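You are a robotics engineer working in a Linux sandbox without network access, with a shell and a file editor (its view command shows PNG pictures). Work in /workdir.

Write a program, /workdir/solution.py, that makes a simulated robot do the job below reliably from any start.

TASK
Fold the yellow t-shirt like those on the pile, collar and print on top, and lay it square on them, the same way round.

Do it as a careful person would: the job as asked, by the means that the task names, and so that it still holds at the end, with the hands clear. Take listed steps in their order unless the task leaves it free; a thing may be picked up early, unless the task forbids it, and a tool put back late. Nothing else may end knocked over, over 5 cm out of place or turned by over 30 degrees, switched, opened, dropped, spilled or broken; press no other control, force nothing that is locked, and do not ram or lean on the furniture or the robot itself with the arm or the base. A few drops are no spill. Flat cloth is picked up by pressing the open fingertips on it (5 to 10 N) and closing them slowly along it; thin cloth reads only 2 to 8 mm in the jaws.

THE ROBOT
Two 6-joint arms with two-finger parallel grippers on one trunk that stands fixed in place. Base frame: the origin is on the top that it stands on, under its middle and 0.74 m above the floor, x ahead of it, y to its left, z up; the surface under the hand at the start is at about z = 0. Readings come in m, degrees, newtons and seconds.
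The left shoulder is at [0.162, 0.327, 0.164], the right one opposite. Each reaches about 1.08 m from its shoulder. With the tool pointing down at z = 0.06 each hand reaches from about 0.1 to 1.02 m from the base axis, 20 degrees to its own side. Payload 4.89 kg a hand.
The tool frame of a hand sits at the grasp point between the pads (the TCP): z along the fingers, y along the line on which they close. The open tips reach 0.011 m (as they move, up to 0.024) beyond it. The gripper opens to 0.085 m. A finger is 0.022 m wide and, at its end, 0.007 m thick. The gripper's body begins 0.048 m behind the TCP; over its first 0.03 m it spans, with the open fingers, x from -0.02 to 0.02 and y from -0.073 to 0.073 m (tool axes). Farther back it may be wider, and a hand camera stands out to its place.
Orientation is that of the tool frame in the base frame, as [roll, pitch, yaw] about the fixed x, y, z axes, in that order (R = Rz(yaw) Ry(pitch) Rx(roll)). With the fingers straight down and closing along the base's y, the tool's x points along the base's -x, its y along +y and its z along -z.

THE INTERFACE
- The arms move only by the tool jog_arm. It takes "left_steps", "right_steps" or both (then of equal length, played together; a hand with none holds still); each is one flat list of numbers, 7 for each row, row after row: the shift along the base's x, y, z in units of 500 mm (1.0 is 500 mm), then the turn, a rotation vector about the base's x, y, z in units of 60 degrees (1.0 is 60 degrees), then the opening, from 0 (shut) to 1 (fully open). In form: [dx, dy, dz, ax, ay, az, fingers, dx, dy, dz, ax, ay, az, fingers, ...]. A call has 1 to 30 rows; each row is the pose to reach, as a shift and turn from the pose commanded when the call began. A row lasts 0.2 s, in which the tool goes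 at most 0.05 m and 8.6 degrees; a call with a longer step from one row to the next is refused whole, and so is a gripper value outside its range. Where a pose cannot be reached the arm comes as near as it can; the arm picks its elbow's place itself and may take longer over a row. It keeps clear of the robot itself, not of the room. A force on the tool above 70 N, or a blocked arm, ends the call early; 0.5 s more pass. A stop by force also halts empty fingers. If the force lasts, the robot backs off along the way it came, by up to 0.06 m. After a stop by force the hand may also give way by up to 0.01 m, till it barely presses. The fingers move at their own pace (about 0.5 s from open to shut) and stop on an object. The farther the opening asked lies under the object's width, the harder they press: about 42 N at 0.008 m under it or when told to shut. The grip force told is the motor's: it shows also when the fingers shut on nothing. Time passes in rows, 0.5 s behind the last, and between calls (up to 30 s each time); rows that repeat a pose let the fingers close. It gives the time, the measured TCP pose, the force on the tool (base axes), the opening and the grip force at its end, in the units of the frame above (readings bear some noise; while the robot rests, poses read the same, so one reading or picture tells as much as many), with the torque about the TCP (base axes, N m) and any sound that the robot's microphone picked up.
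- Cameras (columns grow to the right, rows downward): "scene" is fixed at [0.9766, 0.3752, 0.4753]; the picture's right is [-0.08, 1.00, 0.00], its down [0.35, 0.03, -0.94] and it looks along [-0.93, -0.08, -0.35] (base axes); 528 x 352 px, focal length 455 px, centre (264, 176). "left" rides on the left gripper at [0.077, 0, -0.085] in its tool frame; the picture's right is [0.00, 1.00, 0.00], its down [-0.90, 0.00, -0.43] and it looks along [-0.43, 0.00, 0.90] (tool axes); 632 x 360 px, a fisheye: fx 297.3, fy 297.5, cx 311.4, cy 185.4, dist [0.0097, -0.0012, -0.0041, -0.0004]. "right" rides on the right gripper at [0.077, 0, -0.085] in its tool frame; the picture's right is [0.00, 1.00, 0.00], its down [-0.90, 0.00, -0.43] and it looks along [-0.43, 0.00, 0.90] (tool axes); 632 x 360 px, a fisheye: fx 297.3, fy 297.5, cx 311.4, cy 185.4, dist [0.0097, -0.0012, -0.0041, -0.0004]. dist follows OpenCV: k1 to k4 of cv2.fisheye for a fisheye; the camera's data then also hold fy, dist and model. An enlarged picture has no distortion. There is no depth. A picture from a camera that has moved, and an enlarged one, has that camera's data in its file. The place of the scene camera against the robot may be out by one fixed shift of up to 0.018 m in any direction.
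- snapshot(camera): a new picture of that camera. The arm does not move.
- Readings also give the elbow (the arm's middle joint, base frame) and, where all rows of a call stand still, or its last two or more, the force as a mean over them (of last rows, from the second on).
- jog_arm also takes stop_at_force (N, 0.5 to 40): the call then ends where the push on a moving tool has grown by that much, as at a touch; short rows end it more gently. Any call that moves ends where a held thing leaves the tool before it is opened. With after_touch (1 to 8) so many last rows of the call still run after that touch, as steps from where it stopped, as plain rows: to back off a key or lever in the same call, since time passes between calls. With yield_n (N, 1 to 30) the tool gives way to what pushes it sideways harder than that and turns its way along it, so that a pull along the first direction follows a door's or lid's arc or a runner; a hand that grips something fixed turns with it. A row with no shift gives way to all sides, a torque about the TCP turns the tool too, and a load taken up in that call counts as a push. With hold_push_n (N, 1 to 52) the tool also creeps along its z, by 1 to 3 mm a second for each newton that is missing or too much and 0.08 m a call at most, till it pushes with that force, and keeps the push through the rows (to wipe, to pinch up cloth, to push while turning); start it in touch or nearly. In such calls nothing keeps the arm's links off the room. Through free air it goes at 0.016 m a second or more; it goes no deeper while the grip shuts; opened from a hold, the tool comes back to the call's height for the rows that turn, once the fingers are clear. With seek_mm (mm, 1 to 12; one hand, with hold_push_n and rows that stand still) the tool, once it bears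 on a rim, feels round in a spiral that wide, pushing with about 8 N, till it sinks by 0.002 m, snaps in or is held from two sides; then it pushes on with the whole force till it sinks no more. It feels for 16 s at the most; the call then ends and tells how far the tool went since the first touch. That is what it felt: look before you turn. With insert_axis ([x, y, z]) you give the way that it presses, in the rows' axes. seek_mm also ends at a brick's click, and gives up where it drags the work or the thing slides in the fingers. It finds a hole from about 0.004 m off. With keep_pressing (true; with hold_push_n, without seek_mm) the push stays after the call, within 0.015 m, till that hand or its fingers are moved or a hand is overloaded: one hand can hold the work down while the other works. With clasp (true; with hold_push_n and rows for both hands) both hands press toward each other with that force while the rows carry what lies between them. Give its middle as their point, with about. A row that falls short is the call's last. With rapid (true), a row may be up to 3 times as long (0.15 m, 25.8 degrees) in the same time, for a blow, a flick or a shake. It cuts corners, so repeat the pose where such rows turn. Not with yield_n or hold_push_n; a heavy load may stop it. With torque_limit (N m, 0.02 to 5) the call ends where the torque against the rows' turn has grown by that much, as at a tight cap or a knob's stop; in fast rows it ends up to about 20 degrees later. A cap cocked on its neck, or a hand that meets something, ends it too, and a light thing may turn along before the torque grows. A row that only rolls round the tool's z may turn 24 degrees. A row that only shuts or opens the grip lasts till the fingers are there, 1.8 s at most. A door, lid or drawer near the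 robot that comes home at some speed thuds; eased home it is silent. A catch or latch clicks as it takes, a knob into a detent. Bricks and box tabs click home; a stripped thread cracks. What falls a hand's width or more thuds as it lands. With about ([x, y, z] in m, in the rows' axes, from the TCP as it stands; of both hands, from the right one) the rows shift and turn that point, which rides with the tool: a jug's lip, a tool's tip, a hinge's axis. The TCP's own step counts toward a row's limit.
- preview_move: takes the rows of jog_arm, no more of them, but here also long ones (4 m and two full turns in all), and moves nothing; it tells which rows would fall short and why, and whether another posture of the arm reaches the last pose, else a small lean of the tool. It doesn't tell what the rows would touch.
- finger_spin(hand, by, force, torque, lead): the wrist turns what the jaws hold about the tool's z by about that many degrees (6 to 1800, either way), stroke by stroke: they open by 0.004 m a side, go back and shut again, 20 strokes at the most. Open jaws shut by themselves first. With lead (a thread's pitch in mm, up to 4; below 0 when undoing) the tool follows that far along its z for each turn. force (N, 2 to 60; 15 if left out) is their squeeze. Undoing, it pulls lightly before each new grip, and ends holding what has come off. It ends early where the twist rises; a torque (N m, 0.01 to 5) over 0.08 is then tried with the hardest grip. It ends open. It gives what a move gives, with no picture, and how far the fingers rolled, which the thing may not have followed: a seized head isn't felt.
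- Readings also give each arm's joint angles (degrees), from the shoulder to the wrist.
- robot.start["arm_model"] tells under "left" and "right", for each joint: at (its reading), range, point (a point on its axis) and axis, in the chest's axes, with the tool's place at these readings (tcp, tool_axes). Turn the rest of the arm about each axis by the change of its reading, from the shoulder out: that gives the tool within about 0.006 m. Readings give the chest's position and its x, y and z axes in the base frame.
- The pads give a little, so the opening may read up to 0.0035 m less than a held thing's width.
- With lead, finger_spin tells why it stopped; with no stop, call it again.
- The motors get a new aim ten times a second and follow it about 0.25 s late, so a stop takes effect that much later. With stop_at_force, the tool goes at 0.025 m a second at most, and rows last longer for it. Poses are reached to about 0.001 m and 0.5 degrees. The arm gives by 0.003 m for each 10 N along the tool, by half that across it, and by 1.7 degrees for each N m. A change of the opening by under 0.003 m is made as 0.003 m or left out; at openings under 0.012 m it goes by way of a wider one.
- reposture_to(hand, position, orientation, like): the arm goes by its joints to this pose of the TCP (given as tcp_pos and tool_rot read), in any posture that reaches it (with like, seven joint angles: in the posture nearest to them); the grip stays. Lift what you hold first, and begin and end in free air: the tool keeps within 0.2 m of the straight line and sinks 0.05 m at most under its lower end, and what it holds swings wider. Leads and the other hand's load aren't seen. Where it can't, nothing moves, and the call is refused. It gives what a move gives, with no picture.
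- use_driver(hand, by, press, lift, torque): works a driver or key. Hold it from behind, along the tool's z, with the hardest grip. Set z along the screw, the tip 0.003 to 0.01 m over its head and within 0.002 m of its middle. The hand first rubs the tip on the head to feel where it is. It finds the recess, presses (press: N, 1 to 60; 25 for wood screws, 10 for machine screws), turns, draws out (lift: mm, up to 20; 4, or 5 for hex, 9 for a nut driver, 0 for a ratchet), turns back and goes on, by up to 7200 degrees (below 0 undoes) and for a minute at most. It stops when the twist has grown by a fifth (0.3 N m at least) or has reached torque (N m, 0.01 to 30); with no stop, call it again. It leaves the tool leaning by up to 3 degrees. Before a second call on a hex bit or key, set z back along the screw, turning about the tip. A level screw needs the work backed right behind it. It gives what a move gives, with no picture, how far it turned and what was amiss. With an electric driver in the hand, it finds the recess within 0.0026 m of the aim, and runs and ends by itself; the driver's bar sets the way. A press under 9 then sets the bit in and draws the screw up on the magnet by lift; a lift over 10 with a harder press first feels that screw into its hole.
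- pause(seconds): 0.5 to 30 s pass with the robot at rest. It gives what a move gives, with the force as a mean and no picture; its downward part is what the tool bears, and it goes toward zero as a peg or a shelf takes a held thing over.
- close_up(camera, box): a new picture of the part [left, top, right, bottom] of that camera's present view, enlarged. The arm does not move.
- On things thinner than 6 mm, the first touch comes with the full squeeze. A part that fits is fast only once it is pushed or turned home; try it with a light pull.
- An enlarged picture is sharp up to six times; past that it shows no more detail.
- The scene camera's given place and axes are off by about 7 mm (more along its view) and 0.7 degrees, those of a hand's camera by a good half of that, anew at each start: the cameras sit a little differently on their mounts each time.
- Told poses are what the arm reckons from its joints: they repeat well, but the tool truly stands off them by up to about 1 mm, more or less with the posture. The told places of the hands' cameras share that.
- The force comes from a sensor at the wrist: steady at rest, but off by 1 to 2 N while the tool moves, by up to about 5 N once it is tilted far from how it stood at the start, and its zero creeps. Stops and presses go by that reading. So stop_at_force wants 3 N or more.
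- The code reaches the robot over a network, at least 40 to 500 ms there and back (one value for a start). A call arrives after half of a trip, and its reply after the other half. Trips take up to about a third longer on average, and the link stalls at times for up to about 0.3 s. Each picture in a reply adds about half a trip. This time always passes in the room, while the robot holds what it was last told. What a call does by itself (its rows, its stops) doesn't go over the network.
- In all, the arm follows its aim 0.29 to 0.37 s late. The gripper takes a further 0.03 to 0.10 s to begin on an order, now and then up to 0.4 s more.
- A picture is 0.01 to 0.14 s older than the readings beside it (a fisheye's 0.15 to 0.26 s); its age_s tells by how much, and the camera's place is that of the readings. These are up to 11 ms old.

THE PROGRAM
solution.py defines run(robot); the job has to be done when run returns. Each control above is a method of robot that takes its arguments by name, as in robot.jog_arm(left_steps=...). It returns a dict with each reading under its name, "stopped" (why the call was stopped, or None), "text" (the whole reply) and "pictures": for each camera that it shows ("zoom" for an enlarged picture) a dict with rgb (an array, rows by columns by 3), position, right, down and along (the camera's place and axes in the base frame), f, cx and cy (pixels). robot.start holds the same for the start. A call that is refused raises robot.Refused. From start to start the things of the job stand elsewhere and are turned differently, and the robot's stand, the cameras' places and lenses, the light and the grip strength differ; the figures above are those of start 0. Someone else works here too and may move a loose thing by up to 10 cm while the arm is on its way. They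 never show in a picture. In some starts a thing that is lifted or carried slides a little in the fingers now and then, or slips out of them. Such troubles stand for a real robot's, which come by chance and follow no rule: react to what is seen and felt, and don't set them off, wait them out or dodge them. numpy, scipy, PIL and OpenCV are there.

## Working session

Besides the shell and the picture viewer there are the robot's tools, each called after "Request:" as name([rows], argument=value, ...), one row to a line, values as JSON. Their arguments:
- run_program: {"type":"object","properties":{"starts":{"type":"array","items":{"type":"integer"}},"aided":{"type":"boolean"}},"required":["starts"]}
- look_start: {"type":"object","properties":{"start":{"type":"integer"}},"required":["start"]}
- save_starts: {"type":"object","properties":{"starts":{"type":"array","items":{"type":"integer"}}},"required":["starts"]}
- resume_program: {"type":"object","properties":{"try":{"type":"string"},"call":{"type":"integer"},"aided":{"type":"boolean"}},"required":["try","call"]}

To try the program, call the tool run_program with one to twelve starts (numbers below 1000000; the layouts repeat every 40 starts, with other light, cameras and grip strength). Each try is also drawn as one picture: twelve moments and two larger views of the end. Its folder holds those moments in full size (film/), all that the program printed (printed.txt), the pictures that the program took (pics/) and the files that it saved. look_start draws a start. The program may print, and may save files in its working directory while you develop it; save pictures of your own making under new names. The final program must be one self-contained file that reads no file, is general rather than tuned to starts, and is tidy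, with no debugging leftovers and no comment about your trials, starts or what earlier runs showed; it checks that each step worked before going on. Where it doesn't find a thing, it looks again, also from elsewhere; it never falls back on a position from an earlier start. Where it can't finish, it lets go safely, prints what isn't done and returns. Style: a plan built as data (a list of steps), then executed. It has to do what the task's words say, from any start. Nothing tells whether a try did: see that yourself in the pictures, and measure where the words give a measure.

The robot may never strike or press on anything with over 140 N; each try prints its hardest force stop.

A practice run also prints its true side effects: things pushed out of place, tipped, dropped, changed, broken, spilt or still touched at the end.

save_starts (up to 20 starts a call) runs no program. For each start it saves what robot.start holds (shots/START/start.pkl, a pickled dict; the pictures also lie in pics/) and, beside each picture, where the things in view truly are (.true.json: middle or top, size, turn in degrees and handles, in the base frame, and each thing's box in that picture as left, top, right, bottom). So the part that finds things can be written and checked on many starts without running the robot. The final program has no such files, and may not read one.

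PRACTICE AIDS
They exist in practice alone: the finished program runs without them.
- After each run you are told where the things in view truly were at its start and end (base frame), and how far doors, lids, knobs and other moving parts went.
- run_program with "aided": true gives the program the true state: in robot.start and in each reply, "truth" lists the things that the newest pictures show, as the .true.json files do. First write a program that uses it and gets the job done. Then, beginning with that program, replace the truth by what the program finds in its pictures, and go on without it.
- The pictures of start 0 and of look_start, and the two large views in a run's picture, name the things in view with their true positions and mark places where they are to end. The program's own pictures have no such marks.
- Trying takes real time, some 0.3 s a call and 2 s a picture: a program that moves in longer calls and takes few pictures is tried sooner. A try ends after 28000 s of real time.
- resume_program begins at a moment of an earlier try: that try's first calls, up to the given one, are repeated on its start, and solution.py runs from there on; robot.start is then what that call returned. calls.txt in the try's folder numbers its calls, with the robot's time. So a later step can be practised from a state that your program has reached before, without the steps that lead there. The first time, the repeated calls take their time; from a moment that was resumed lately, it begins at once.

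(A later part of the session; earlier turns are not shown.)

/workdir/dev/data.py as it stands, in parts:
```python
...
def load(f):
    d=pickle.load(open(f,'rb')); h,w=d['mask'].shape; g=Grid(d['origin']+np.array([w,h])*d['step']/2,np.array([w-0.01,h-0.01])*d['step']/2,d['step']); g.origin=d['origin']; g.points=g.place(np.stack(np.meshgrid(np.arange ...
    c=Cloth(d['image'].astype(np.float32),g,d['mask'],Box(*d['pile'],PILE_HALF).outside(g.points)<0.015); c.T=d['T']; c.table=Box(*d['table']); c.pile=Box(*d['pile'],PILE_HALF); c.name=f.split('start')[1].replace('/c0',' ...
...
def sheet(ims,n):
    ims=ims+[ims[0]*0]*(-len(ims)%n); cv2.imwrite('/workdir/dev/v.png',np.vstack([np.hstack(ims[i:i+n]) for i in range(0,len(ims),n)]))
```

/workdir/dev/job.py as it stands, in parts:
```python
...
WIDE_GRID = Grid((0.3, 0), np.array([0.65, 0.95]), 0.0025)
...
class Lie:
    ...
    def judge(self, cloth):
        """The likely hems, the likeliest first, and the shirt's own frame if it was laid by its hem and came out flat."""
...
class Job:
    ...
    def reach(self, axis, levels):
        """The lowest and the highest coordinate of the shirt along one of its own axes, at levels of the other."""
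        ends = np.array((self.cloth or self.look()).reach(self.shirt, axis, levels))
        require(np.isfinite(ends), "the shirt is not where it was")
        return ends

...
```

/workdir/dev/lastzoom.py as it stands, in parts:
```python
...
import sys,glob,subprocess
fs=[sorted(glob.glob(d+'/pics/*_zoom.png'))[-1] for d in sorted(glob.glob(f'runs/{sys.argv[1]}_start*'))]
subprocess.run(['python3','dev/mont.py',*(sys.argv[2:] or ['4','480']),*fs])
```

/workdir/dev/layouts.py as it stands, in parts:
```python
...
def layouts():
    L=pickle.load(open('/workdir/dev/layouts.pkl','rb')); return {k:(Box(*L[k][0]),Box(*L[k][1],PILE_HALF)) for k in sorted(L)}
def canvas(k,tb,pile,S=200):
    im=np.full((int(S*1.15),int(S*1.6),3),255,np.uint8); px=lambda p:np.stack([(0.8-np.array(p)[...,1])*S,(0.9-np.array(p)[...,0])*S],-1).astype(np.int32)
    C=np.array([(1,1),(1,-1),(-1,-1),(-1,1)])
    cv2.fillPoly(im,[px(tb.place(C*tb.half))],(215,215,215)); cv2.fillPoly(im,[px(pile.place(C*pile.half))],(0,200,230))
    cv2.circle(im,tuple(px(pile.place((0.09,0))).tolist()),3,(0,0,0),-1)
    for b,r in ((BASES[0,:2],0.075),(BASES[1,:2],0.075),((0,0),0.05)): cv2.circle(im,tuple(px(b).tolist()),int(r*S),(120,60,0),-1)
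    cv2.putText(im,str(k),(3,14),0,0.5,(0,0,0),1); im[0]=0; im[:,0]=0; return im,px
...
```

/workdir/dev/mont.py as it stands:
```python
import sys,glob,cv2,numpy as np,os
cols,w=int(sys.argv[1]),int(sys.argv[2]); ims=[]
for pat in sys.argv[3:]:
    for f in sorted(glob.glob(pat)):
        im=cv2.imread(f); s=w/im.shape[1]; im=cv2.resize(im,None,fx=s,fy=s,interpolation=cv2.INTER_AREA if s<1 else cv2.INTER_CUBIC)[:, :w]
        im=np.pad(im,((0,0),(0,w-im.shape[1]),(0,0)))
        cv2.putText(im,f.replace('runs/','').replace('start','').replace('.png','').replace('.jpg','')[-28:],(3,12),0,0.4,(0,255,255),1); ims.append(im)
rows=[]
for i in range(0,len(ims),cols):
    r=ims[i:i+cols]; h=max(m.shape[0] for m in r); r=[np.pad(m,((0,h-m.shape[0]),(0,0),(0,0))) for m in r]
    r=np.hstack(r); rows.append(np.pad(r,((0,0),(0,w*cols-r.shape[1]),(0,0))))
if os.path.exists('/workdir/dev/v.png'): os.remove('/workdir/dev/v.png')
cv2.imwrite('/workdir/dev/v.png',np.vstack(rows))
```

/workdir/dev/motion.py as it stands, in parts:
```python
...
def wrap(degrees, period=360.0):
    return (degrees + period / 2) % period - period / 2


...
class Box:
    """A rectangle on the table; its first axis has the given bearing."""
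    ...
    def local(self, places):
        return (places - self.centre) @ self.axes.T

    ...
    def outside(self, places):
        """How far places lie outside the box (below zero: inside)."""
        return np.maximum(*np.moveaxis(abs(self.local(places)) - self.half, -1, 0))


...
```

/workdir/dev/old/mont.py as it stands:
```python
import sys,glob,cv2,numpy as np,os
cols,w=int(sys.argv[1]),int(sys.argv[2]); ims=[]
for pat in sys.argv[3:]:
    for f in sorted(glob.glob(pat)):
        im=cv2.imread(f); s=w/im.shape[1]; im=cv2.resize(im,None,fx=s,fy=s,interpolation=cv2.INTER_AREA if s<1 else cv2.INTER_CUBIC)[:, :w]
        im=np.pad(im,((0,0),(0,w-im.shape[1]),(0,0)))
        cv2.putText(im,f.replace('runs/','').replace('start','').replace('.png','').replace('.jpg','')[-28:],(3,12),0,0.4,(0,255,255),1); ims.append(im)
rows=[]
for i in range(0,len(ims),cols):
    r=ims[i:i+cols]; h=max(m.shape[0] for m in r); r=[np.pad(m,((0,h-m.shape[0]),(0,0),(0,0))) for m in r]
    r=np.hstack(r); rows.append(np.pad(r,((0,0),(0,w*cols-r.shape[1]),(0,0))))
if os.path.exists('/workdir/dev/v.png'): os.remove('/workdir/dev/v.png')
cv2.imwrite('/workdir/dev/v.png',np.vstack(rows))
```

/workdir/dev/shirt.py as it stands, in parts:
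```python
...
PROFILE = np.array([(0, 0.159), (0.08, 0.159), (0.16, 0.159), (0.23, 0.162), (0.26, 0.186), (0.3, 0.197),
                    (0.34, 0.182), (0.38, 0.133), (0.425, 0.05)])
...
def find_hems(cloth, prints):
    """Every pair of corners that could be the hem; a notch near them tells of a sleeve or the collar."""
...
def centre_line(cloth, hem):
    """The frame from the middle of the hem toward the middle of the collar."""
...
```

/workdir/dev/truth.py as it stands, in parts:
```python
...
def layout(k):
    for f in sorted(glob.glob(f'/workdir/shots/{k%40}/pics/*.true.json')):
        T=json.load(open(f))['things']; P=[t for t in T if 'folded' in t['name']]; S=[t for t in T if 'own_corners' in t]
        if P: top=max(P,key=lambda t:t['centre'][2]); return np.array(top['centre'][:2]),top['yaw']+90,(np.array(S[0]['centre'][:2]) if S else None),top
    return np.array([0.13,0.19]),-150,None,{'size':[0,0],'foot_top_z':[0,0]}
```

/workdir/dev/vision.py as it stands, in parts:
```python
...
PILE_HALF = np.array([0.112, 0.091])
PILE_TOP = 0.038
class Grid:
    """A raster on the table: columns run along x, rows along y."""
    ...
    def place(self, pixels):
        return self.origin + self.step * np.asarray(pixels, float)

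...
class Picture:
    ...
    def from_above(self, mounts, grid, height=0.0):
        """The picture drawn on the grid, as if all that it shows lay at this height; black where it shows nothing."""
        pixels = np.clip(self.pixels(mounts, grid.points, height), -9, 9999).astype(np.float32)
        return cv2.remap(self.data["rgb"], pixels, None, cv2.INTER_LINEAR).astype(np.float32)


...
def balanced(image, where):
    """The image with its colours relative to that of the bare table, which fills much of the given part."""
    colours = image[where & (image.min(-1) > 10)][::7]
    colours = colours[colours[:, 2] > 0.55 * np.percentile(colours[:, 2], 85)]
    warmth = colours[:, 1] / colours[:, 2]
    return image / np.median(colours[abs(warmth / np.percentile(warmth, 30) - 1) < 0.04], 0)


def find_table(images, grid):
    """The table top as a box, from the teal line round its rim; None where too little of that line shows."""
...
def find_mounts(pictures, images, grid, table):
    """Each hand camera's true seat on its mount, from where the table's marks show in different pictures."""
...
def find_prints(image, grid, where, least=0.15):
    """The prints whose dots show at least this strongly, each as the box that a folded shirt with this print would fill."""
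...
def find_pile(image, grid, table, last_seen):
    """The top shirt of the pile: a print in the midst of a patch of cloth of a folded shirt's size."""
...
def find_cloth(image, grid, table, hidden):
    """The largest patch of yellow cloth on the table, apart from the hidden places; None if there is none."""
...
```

View /workdir/dev/v.png

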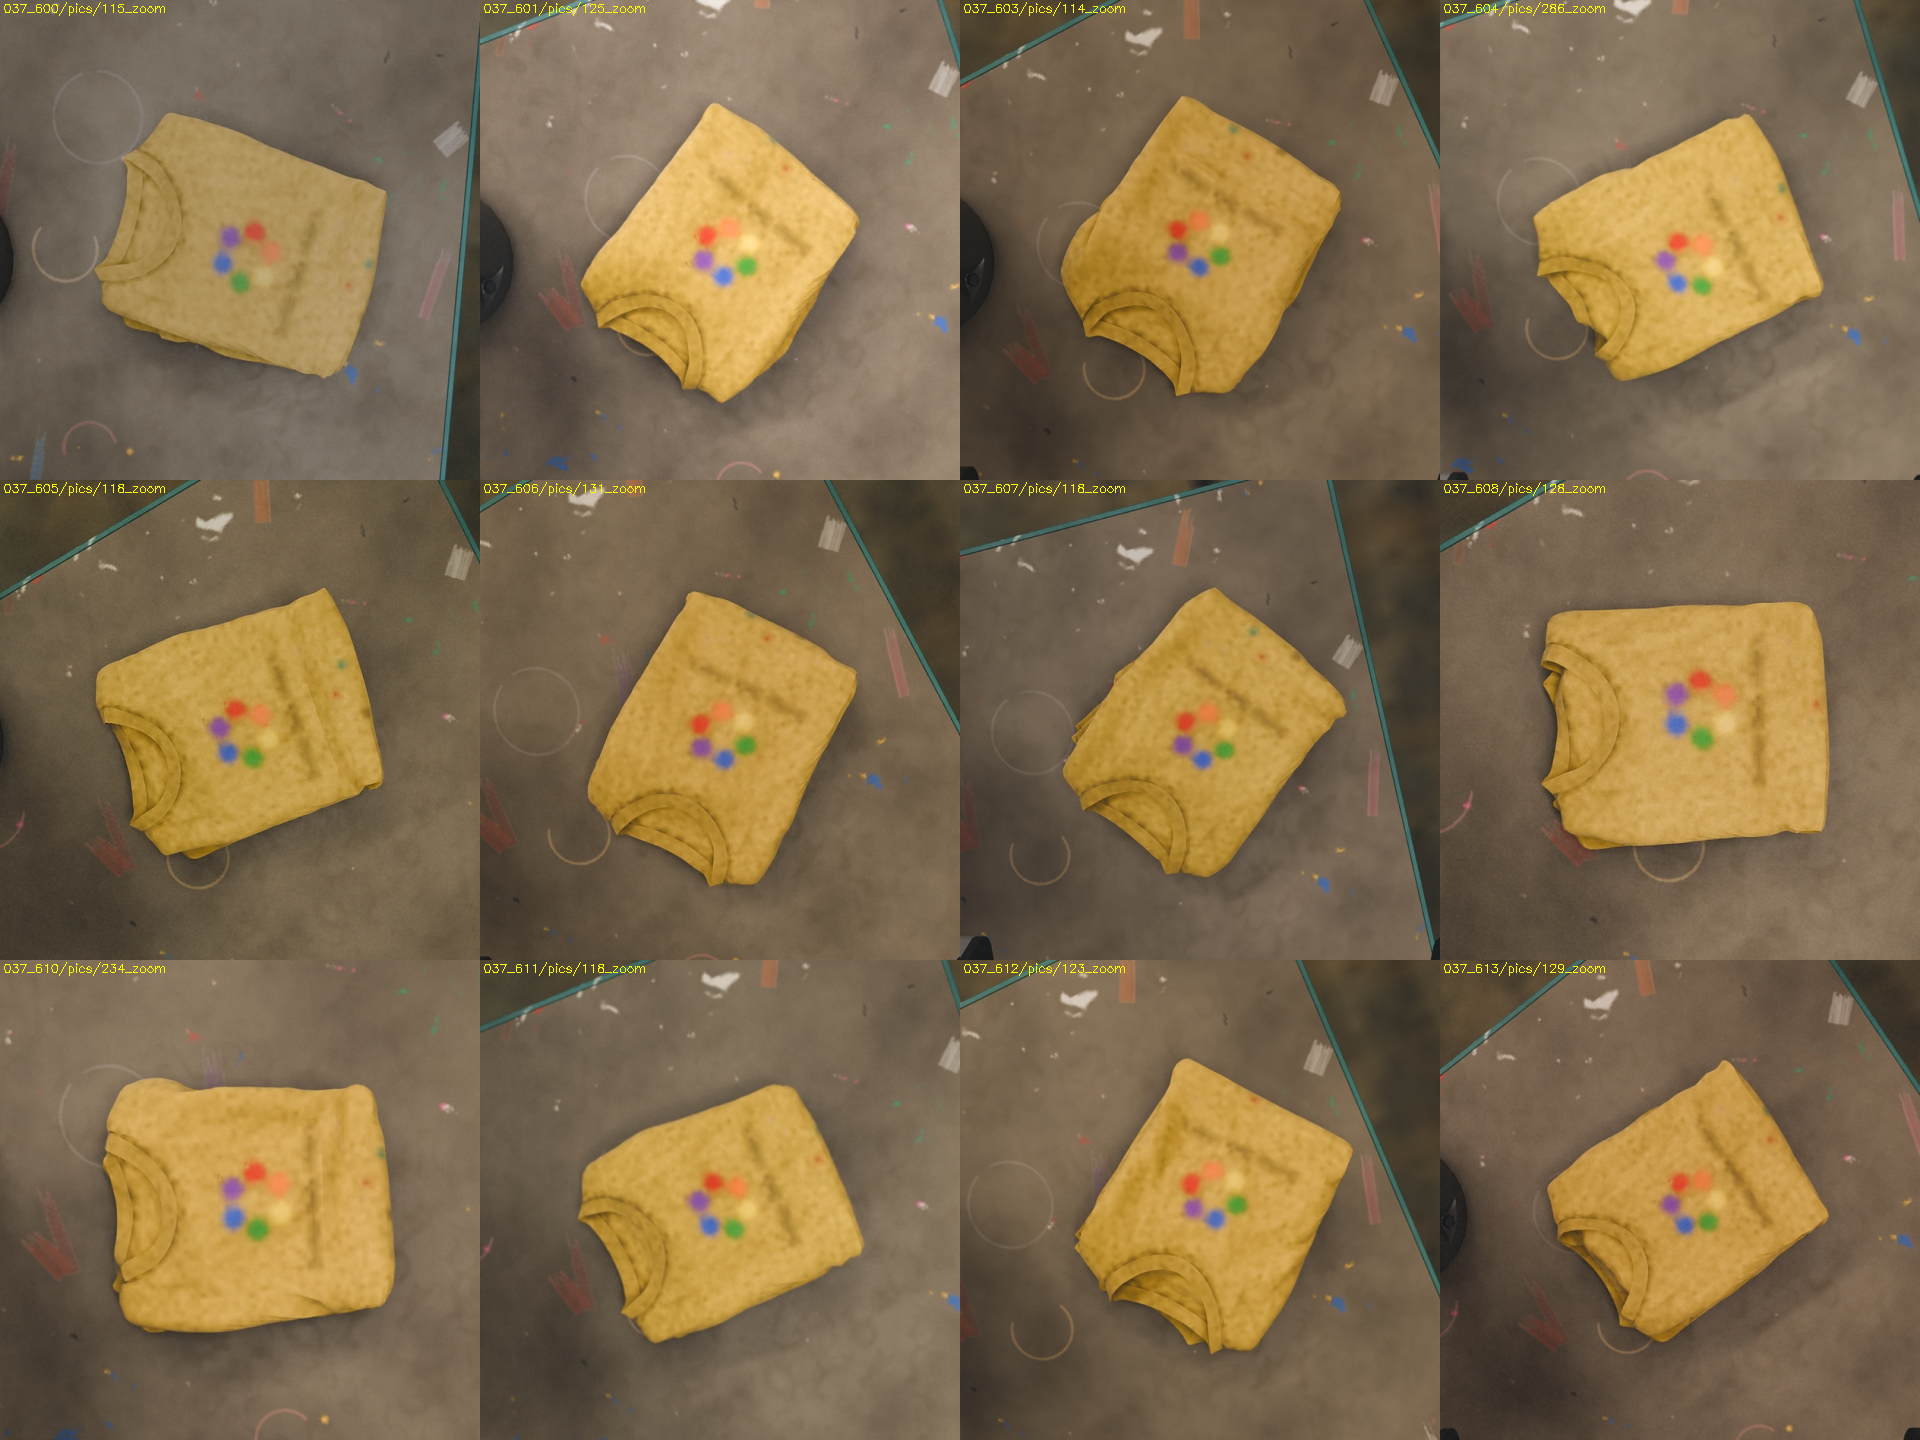

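```bash
cd /workdir; cat dev/t25.py; cat dev/data.py; cat dev/layouts.py; cat runs/037_start604/calls.txt | head -20; cat runs/037_start604/printed.txt; ls shots | wc -l; cat runs/037_start604/pics/002_left.json
```

```text
from data import *
import sys
ims=[]
for d in sorted(glob.glob('/workdir/runs/'+sys.argv[1]+'_*')):
  for f in sorted(glob.glob(d+'/p[0-9]*.pkl')):
    p=pickle.load(open(f,'rb')); pile=Box(*p['pile'],PILE_HALF); tb=Box(*p['table']); pic=Picture(p['data'],p['hand'])
    if p['T'] and p['T']['top_z']<0.06 : continue
    grid=Grid(pile.centre,0.25,0.001)
    st=find_cloth(pic.from_above(p['mounts'],grid,0.055),grid,tb,pile.outside(grid.points)>0.12)
    pr=find_prints(balanced(pic.from_above(p['mounts'],grid,0.078),tb.outside(grid.points)<0),grid,st.mask)
    L=pile.local(st.outline); lv=np.arange(-0.09,0.085,0.005); lo,hi=st.reach(pile,1,lv); e=st.reach(pile,0,np.arange(-0.07,0.071,0.005))[0]
    def bulge(v): return v.max()-np.median(v)
    T=p['T']
    print(f.split('runs/')[1][:-4],L.min(0),L.max(0),'side',np.array([np.median(lo),np.median(hi)]),'bulge',np.array([bulge(-lo),bulge(hi),bulge(-e)]),'print',pr and (pile.local(pr[0].centre),round(wrap(pr[0].angle-pile.angle),1)),'hem',T and np.round(pile.local(np.array(T['own_corners'])[:2,:2]).ravel(),3),'neck',T and pile.local(np.array(T['neck'][:2])))
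import glob,pickle
from job import *
def load(f):
    d=pickle.load(open(f,'rb')); h,w=d['mask'].shape; g=Grid(d['origin']+np.array([w,h])*d['step']/2,np.array([w-0.01,h-0.01])*d['step']/2,d['step']); g.origin=d['origin']; g.points=g.place(np.stack(np.meshgrid(np.arange(w),np.arange(h)),-1))
    c=Cloth(d['image'].astype(np.float32),g,d['mask'],Box(*d['pile'],PILE_HALF).outside(g.points)<0.015); c.T=d['T']; c.table=Box(*d['table']); c.pile=Box(*d['pile'],PILE_HALF); c.name=f.split('start')[1].replace('/c0',':').replace('/c',':')[:-4]; return c
def each(*pats):
    for p in pats:
        for f in sorted(glob.glob('/workdir/runs/'+p)): yield load(f)
def tile(c,w,marks=(),text='',lines=(),S=600):
    im=np.clip(c.image*105,0,255).astype(np.uint8); px=lambda p:((np.array(p)[...,:2]-c.grid.origin)/c.grid.step).astype(np.int32)
    for p,col in marks: cv2.circle(im,tuple(px(p).tolist()),8,col,3)
    for p,col in lines: cv2.polylines(im,[px(p)],True,col,2)
    m=(c.outline.min(0)+c.outline.max(0))/2; o=px(m)-S//2; im=cv2.warpAffine(im,np.float32([[1,0,-o[0]],[0,1,-o[1]]]),(S,S))
    im=cv2.resize(np.ascontiguousarray(im.transpose(1,0,2)[::-1,::-1,::-1]),(w,w),interpolation=cv2.INTER_AREA); cv2.putText(im,c.name+' '+text,(2,12),0,0.42,(255,255,255),1); return im
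def sheet(ims,n):
    ims=ims+[ims[0]*0]*(-len(ims)%n); cv2.imwrite('/workdir/dev/v.png',np.vstack([np.hstack(ims[i:i+n]) for i in range(0,len(ims),n)]))
import glob,pickle,re
from job import *
def collect():
    L={}
    for f in sorted(glob.glob('/workdir/runs/0[23][2-9]_*/c01.pkl')):
        k=int(f.split('start')[1].split('/')[0])%40; d=pickle.load(open(f,'rb')); L[k]=(d['table'],d['pile'])
    for f in sorted(glob.glob('/workdir/runs/021_*/cal.pkl')):
        k=int(f.split('start')[1].split('/')[0])%40
        if k in L: continue
        M,tb=pickle.load(open(f,'rb')); P,T=pickle.load(open(f.replace('cal','survey'),'rb'))
        for i,p in enumerate(P):
            pile=find_pile(Picture(p,i%2).from_above(M,WIDE_GRID,PILE_TOP),WIDE_GRID,tb,None)
            if pile: L[k]=((tb.centre,tb.angle,tb.half),(pile.centre,pile.angle)); break
    pickle.dump(L,open('/workdir/dev/layouts.pkl','wb'))
def layouts():
    L=pickle.load(open('/workdir/dev/layouts.pkl','rb')); return {k:(Box(*L[k][0]),Box(*L[k][1],PILE_HALF)) for k in sorted(L)}
def canvas(k,tb,pile,S=200):
    im=np.full((int(S*1.15),int(S*1.6),3),255,np.uint8); px=lambda p:np.stack([(0.8-np.array(p)[...,1])*S,(0.9-np.array(p)[...,0])*S],-1).astype(np.int32)
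    C=np.array([(1,1),(1,-1),(-1,-1),(-1,1)])
    cv2.fillPoly(im,[px(tb.place(C*tb.half))],(215,215,215)); cv2.fillPoly(im,[px(pile.place(C*pile.half))],(0,200,230))
    cv2.circle(im,tuple(px(pile.place((0.09,0))).tolist()),3,(0,0,0),-1)
    for b,r in ((BASES[0,:2],0.075),(BASES[1,:2],0.075),((0,0),0.05)): cv2.circle(im,tuple(px(b).tolist()),int(r*S),(120,60,0),-1)
    cv2.putText(im,str(k),(3,14),0,0.5,(0,0,0),1); im[0]=0; im[:,0]=0; return im,px
def sheet(ims,n):
    ims=ims+[ims[0]*0]*(-len(ims)%n); cv2.imwrite('/workdir/dev/v.png',np.vstack([np.hstack(ims[i:i+n]) for i in range(0,len(ims),n)]))
if __name__=='__main__':
    collect(); sheet([canvas(k,*v,170)[0] for k,v in layouts().items()],7)
1 2.2 s jog_arm
2 2.4 s snapshot
3 2.6 s snapshot
4 4.8 s jog_arm
5 4.9 s snapshot
6 5.2 s snapshot
7 7.9 s jog_arm
8 8.1 s snapshot
9 8.4 s snapshot
10 13.4 s jog_arm
11 13.6 s snapshot
12 14.2 s close_up
13 29.6 s jog_arm
14 32.0 s jog_arm
15 37.2 s jog_arm
16 40.0 s jog_arm
17 43.8 s jog_arm
18 48.0 s jog_arm
19 50.2 s jog_arm
20 52.9 s jog_arm
Could not check that it lies square: the shirt lies past the pile's edge.
The shirt is folded and lies on the pile.
40
{"position": [0.3557, 0.2702, 0.6856], "right": [-0.0006, 1.0, -0.0014], "down": [0.9952, 0.0007, 0.0983], "along": [0.0983, -0.0013, -0.9952], "f": 297.3, "cx": 311.4, "cy": 185.4, "fy": 297.5, "dist": [0.0097, -0.0012, -0.0041, -0.0004], "model": "fisheye", "age_s": 0.228}
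```

```bash
cd /workdir; ls shots | tr '\n' ' '; ls shots/4/pics; cat shots/4/pics/*scene*.true.json
```

```text
0 1 10 11 12 13 14 15 16 17 18 19 2 20 21 22 23 24 25 26 27 28 29 3 30 31 32 33 34 35 36 37 38 39 4 5 6 7 8 9 000_left.json
000_left.png
000_left.true.json
000_right.json
000_right.png
000_right.true.json
000_scene.json
000_scene.png
000_scene.true.json
{"time_s": 0.0, "things": [{"name": "yellow painting t-shirt", "centre": [0.406, 0.05, 0.026], "corners": [[0.276, 0.083, 0.007], [0.428, -0.063, 0.008], [0.521, 0.071, 0.005], [0.424, 0.149, 0.031]], "top_z": 0.073, "own_corners": [[0.387, 0.047, 0.001], [0.444, 0.013, 0.001], [0.481, -0.009, 0.005], [0.313, 0.083, 0.001]], "lies_open": 0.24, "neck": [0.461, -0.051, 0.001], "box": [201, 241, 331, 348]}, {"name": "folded yellow t-shirt", "centre": [0.374, 0.312, 0.031], "size": [0.189, 0.229, 0.021], "yaw": 94.0, "tilt": 0, "foot_top_z": [0.021, 0.042], "box": [319, 210, 462, 275]}, {"name": "folded yellow t-shirt", "centre": [0.372, 0.318, 0.01], "size": [0.189, 0.229, 0.021], "yaw": 91.0, "tilt": 0, "foot_top_z": [-0.002, 0.022], "box": [324, 235, 465, 287]}]}
```

```bash
cd /workdir/dev; cat > judge.py <<'E'
# judge.py RUN [START:ZOOM ...]: the stack from above in the true pile's frame, with measures
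import sys,glob,json,re
from data import *
def pic(f,hand):
    d=json.load(open(f[:-4]+'.json')); d={k:np.array(v) if isinstance(v,list) else v for k,v in d.items()}; d['rgb']=cv2.imread(f)[...,::-1].copy(); return Picture(d,hand)
def true_pile(k):
    for f in glob.glob(f'/workdir/shots/{k%40}/pics/*.true.json'):
        for t in json.load(open(f))['things']:
            if t['name'].startswith('folded') and t['centre'][2]>0.02: return np.array(t['centre'][:2]),t['yaw']
jobs=[(a.split(':')[0],a.split(':')[1]) for a in sys.argv[2:]] or [(d.split('start')[1],None) for d in sorted(glob.glob(f'/workdir/runs/{sys.argv[1]}_start*'))]
ims=[]
for s,z in jobs:
    d=f'/workdir/runs/{sys.argv[1]}_start{s}/pics/'; fs=[f for f in sorted(glob.glob(d+'*.png')) if not f.split('/')[-1].startswith('000')]
    P=[pic(f,int('right' in f)) for f in fs[:6]]; I=[p.from_above(np.zeros((2,6)),WIDE_GRID) for p in P]; tb=find_table(I,WIDE_GRID); M=find_mounts(P,I,WIDE_GRID,tb)
    i=max(i for i,f in enumerate(fs) if f.endswith('_zoom.png') and (z is None or z in f.split('/')[-1])); p=pic(fs[i],int('right' in fs[i-1]))
    c,yaw=true_pile(int(s)); seen=next(b for b in (find_pile(q.from_above(M,WIDE_GRID,PILE_TOP),WIDE_GRID,tb,None) for q in P) if b)
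    pile=Box(c,seen.angle+wrap(yaw+90-seen.angle,180),PILE_HALF); grid=Grid(c,0.25,0.001)
    st=find_cloth(p.from_above(M,grid,0.055),grid,tb,pile.outside(grid.points)>0.12)
    if st is None: print(s,'no stack'); continue
    pr=find_prints(balanced(p.from_above(M,grid,0.078),tb.outside(grid.points)<0),grid,st.mask)
    L=pile.local(st.outline); past=np.array([L[:,0].max()-0.1145,-L[:,0].min()-0.1145,L[:,1].max()-0.0945,-L[:,1].min()-0.0945])*100
    lo,hi=st.reach(pile,1,np.arange(-0.09,0.085,0.005)); b=np.array([hi.max()-np.median(hi),np.median(lo)-lo.min()])*100
    print(s,'past (collar,fold,left,right) cm',past.round(1),'bulge',b.round(1),'print',pr and ((pile.local(pr[0].centre)*100).round(1),round(wrap(pr[0].angle-pile.angle))),'seen pile off',(pile.local(seen.centre)*100).round(1),round(wrap(seen.angle-pile.angle),1))
    g=Grid((0,0),0.16,0.0007); g.points=pile.place(g.points); im=p.from_above(M,g,0.06); im=np.clip(balanced(im,np.ones(im.shape[:2],bool))*105,0,255).astype(np.uint8)
    for grow,col in ((0,(255,0,0)),(0.025,(0,160,255))):
        h=np.array([0.1145,0.0945])+grow; cv2.rectangle(im,tuple(((0.16-h)/0.0007).astype(int).tolist()),tuple(((0.16+h)/0.0007).astype(int).tolist()),col,1)
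    im=np.ascontiguousarray(im.transpose(1,0,2)[::-1,::-1,::-1]); cv2.putText(im,f'{s} {z or ""}',(3,14),0,0.5,(255,255,255),1); ims.append(im)
sheet(ims,min(4,len(ims)))
E
python3 judge.py 037; cp v.png v2.png; python3 judge.py 037 604:118 610:119; cd ..; cp dev/v.png /tmp/a.png; python3 dev/mont.py 5 380 runs/037_start604/pics/{074,084,094,104,118}_zoom.png runs/037_start610/pics/{075,086,096,106,119}_zoom.png /tmp/a.png
```

```text
600 past (collar,fold,left,right) cm [ 0.2  0.8 -0.2  0.5] bulge [0.2 0.6] print (array([1.1, 0.1]), -1) seen pile off [-0.1 -0.1] -0.2
601 past (collar,fold,left,right) cm [ 0.7 -0.2  0.6  0. ] bulge [0.7 0.3] print (array([ 1.7, -0.3]), 0) seen pile off [-0.2 -0.4] -2.0
603 past (collar,fold,left,right) cm [0.7 0.3 0.2 1.2] bulge [0.3 0.9] print (array([ 1.4, -0.8]), -1) seen pile off [-0.1  0.1] -0.4
604 past (collar,fold,left,right) cm [ 1.2  0.1 -0.  -0.2] bulge [0.5 0.3] print (array([1.6, 1.3]), 4) seen pile off [ 0. -0.] 2.2
605 past (collar,fold,left,right) cm [ 0.8  0.9 -0.1  0.5] bulge [0.2 0.4] print (array([1.8, 0.1]), -2) seen pile off [-0.3 -0.1] -0.1
606 past (collar,fold,left,right) cm [ 1.  -0.3  0.2 -0.3] bulge [0.8 0.2] print (array([ 2.2, -0.1]), 4) seen pile off [ 0.  -0.3] 0.0
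607 past (collar,fold,left,right) cm [ 1.4  0.4  1.1 -0. ] bulge [1.2 0.4] print (array([2.2, 0.6]), 8) seen pile off [ 0.1 -0.3] -1.0
608 past (collar,fold,left,right) cm [-0.2  0.5 -0.3  0.3] bulge [0.2 0.1] print (array([ 0.3, -1.7]), -3) seen pile off [-0.1 -0.2] 0.7
610 past (collar,fold,left,right) cm [-1.1  0.7 -0.1  1.1] bulge [0.3 1. ] print (array([ 0.6, -0.8]), 0) seen pile off [-0.2 -0.2] 0.4
611 past (collar,fold,left,right) cm [ 0.4 -0.  -0.1 -0. ] bulge [0.3 0.6] print (array([ 1.5, -0.5]), 0) seen pile off [-0.1 -0.2] 0.1
612 past (collar,fold,left,right) cm [-0.9  1.1  1.3 -0.4] bulge [0.4 0.2] print (array([ 0.2, -0.1]), 8) seen pile off [-0.2 -0.2] 0.9
613 past (collar,fold,left,right) cm [-0.9  1.  -0.7  0.8] bulge [0.3 0.3] print (array([ 0.3, -0.7]), 3) seen pile off [-0.2 -0.4] 0.1
604 past (collar,fold,left,right) cm [ 0.9 -0.5  2.3  0.8] bulge [1.  0.6] print (array([ 2.1, -0.3]), -2) seen pile off [ 0. -0.] 2.2
610 past (collar,fold,left,right) cm [ 0.4  0.6 -0.3  2.2] bulge [0.3 1. ] print (array([ 0.7, -1.3]), -9) seen pile off [-0.2 -0.2] 0.4
```

View /workdir/dev/v2.png

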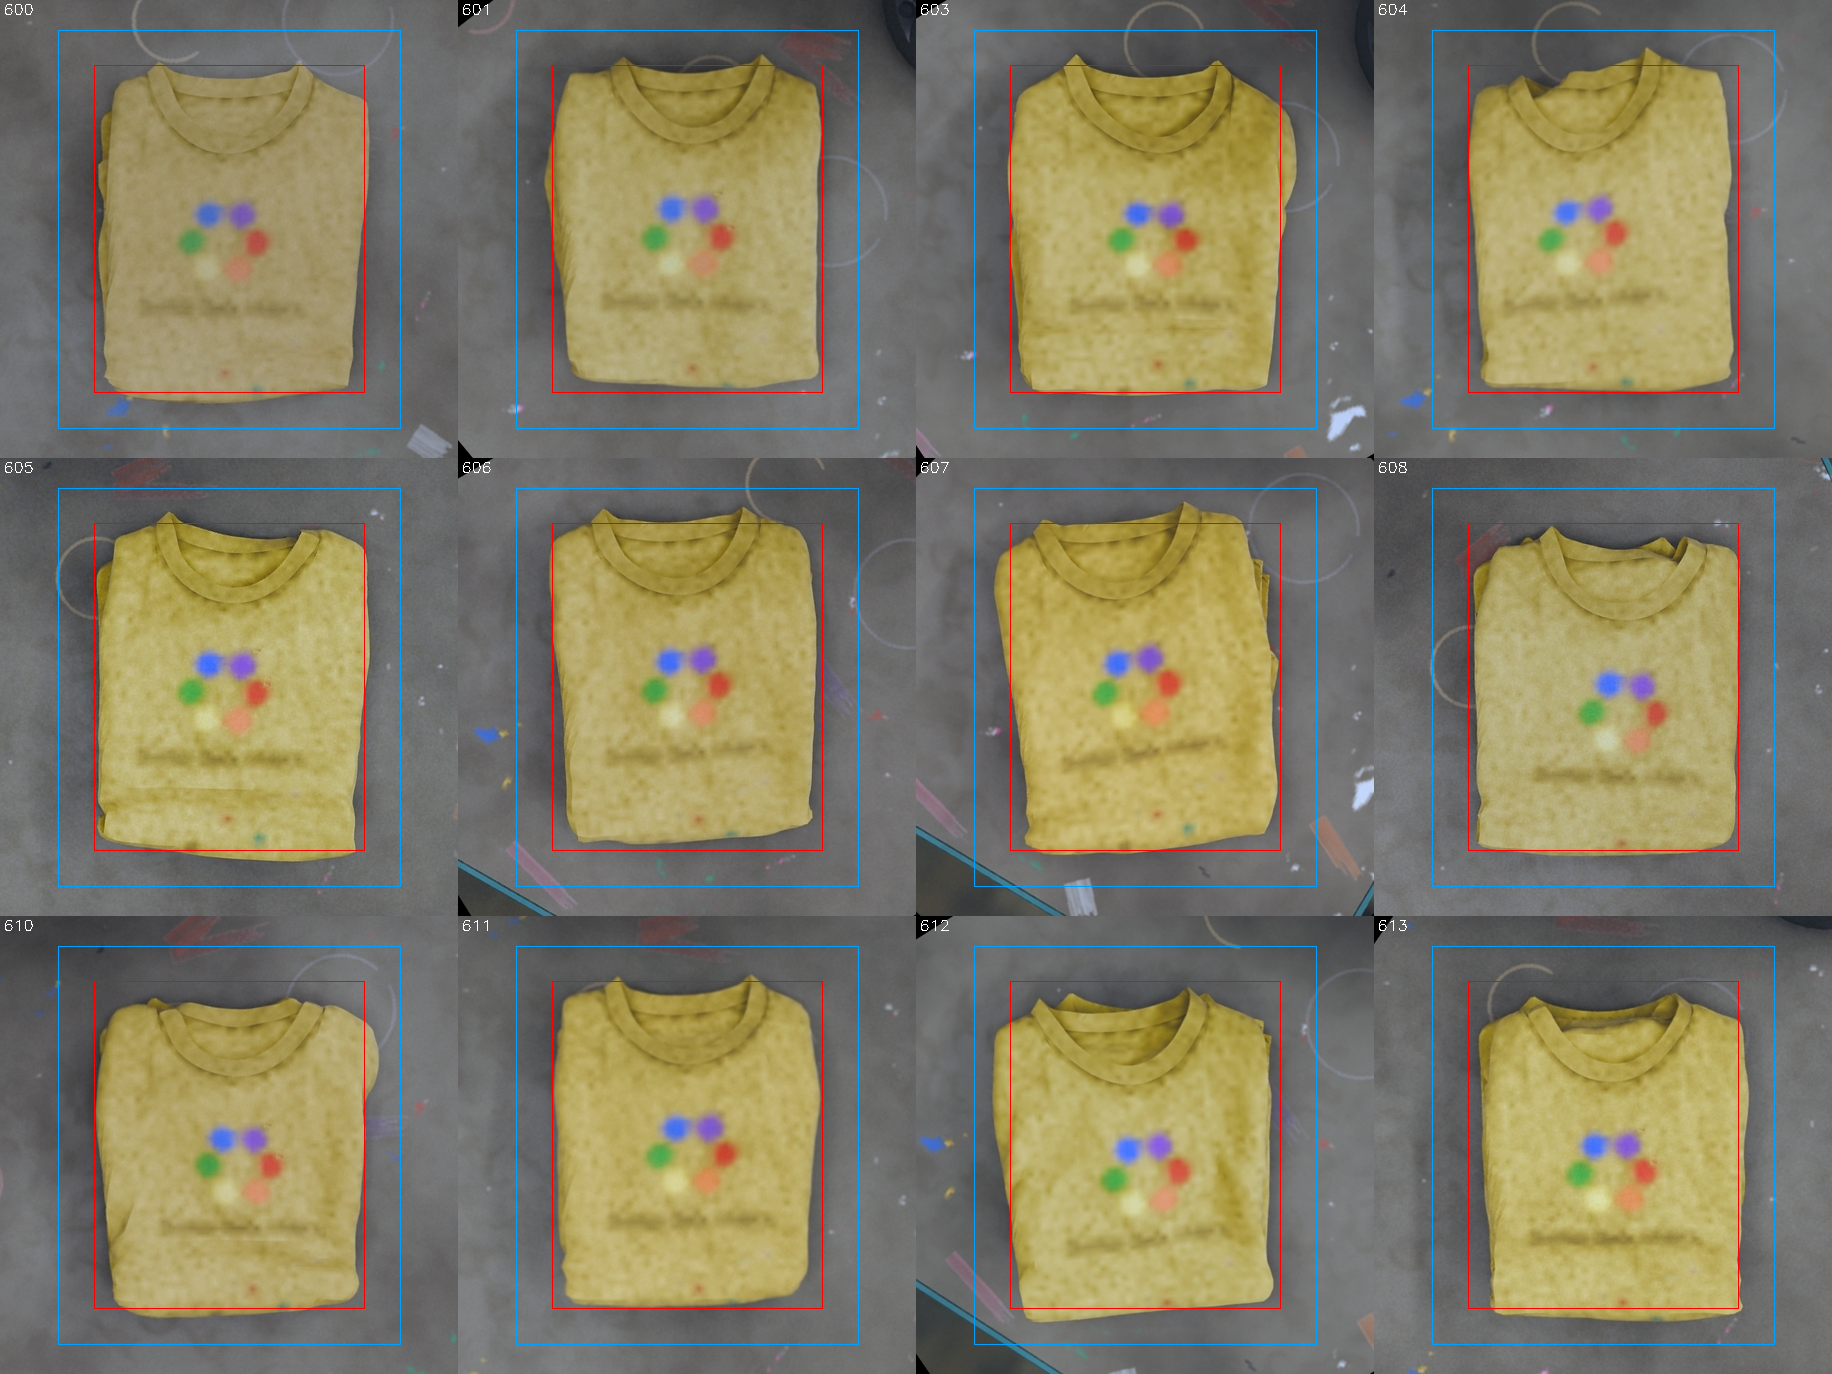

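View /workdir/dev/v.png

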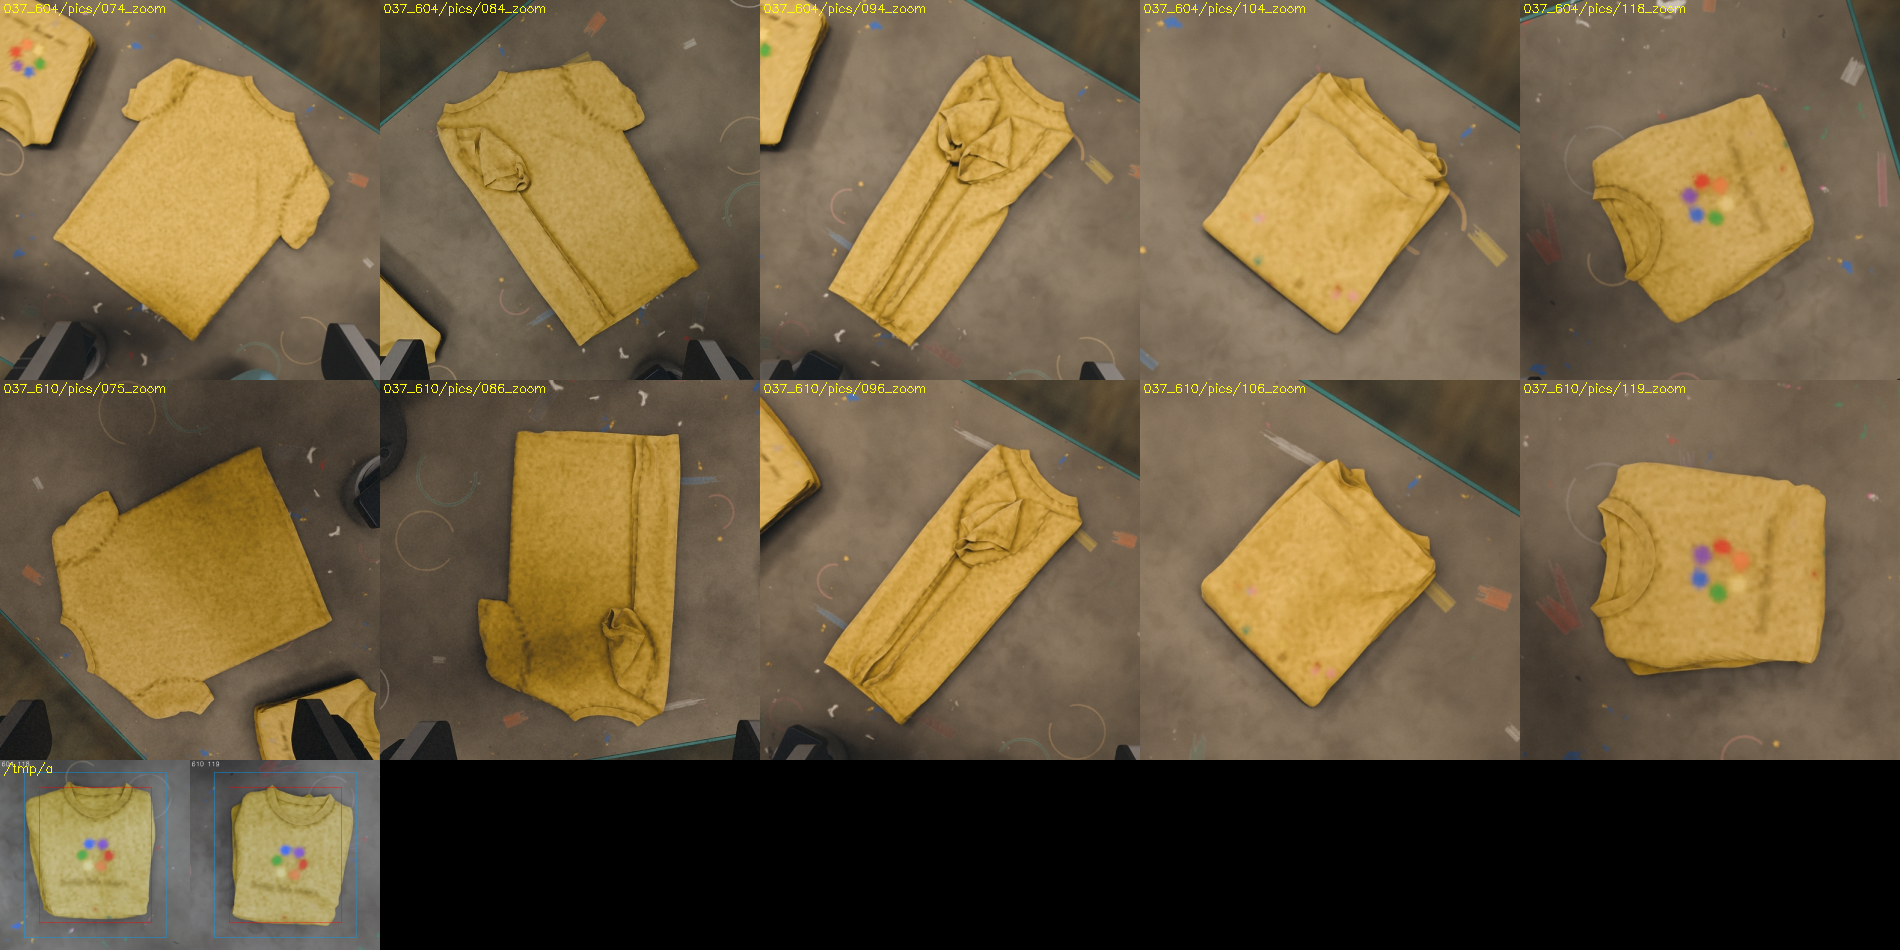

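```bash
cd /workdir/dev; cat > t30.py <<'E'
from layouts import *
L=layouts(); ims=[]
C={2:[(0.26,0.09,-110),(0.21,0.21,-55),(0.16,0.23,-75),(0.38,0.41,-127.5)],23:[(0.185,0.2,-75),(0.185,0.215,-67.5),(0.28,0.1,-110)],30:[(0.17,0.215,-75),(0.28,0.1,-110)]}
for k,cs in C.items():
    tb,pile=L[k]; im,px=canvas(k,tb,pile,400); print(k,tb.centre,tb.angle,tb.half,pile.centre,pile.angle)
    for (x,y,a),col in zip(cs,[(0,0,255),(0,150,0),(255,0,0),(200,0,200)]):
        cv2.polylines(im,[px(Box((x,y),a).place(np.concatenate([PROFILE,PROFILE[::-1]*(1,-1)])))],True,col,1)
    ims.append(im)
sheet(ims,3)
E
python3 t30.py; cp v.png /tmp/a.png; cd ..; python3 dev/mont.py 3 630 shots/{2,23,30}/pics/000_scene.png; python3 -c "
import cv2,numpy as np
a=cv2.imread('/tmp/a.png'); b=cv2.imread('dev/v.png'); cv2.imwrite('dev/v.png',np.vstack([a[:,:1890],b]))"
```

```text
2 [0.098 0.016] 45.0 [0.622 0.356] [0.425 0.148] 143.32632915152072
23 [0.096 0.011] 45.0 [0.626 0.358] [0.48  0.168] 158.39540968649197
30 [0.114 0.029] 45.0 [0.701 0.358] [0.47  0.146] 136.5037865367978
```

View /workdir/dev/v.png

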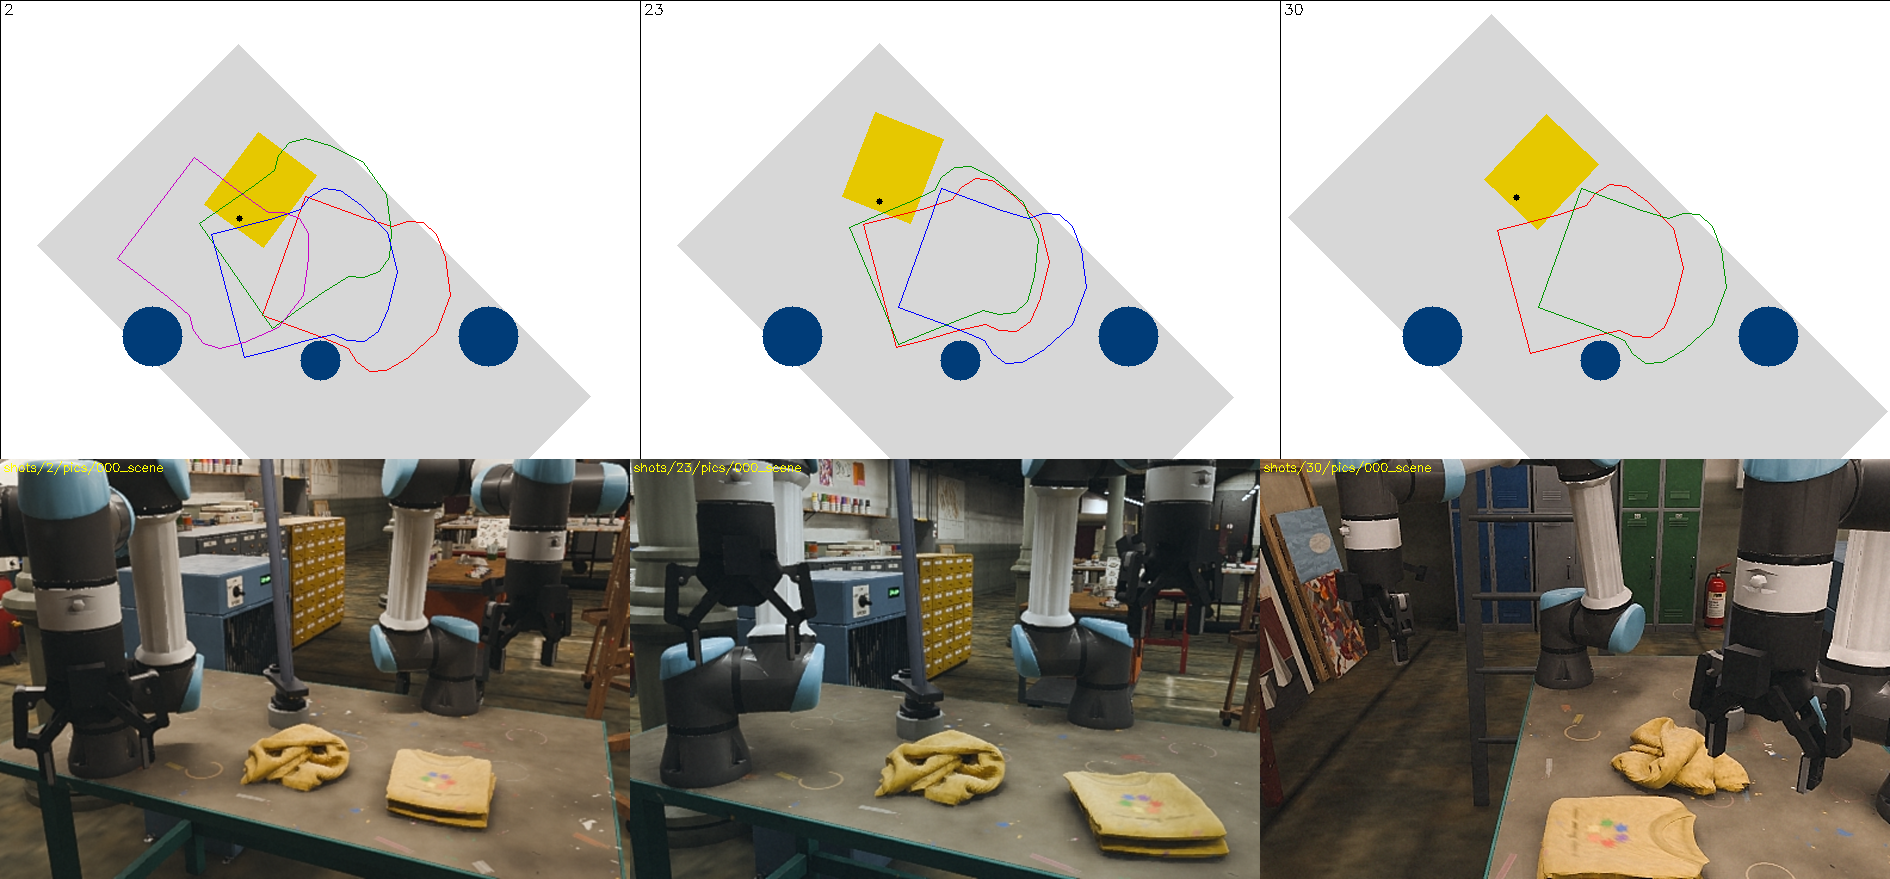

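```bash
cd /workdir/dev; cat > t31.py <<'E'
from data import *
import re,sys
R=[]
for d in sorted(glob.glob('/workdir/runs/03[4-6]_*')):
    if not glob.glob(d+'/log.txt'): continue
    last=None
    for l in open(d+'/log.txt'):
        m=re.match(r'lay (\w+) .*span \S+ \[\s*(\S+)\s+(\S+)\s*\] (\S+) flip (\w+)',l)
        if m: last=m
        if l.startswith('BLOCKED'): last=None
        m=re.match(r'LOOK (\d+)',l)
        if m and last and last[1]=='fold':
            c=load(d+f'/c{int(m[1]):02d}.pkl'); pl=Box((float(last[2]),float(last[3])),float(last[4])); H=sorted(find_hems(c,[]),key=lambda h:-h.likeness)
            if H:
                f=centre_line(c,H[0]); R.append([*pl.local(f.centre),wrap(f.angle-pl.angle),H[0].fit,last[5]=='True',f.local(c.outline)[:,0].max()])
        if m: last=None
R=np.array(R); print(R); print(R.mean(0),R.std(0))
E
python3 t31.py
```

```text
[[-0.067  0.029  3.041  0.938  0.     0.437]
 [-0.001 -0.004  1.055  0.936  0.     0.429]
 [-0.002  0.002  1.745  0.93   0.     0.432]
 [ 0.004 -0.003  1.251  0.922  0.     0.419]
 [-0.005 -0.005  4.297  0.922  0.     0.436]
 [ 0.003  0.007  0.39   0.936  0.     0.428]
 [ 0.004  0.001  1.64   0.946  0.     0.423]
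 [ 0.002 -0.001 -2.752  0.941  0.     0.43 ]
 [-0.007 -0.009  0.962  0.94   1.     0.432]
 [ 0.003 -0.009  2.623  0.926  0.     0.424]
 [-0.002  0.     0.486  0.902  1.     0.435]
 [-0.006  0.001  2.645  0.923  1.     0.439]
 [ 0.006  0.     2.518  0.946  0.     0.434]
 [-0.003  0.     3.219  0.939  0.     0.429]]
[-0.005  0.001  1.651  0.932  0.214  0.431] [0.018 0.009 1.635 0.012 0.41  0.006]
```

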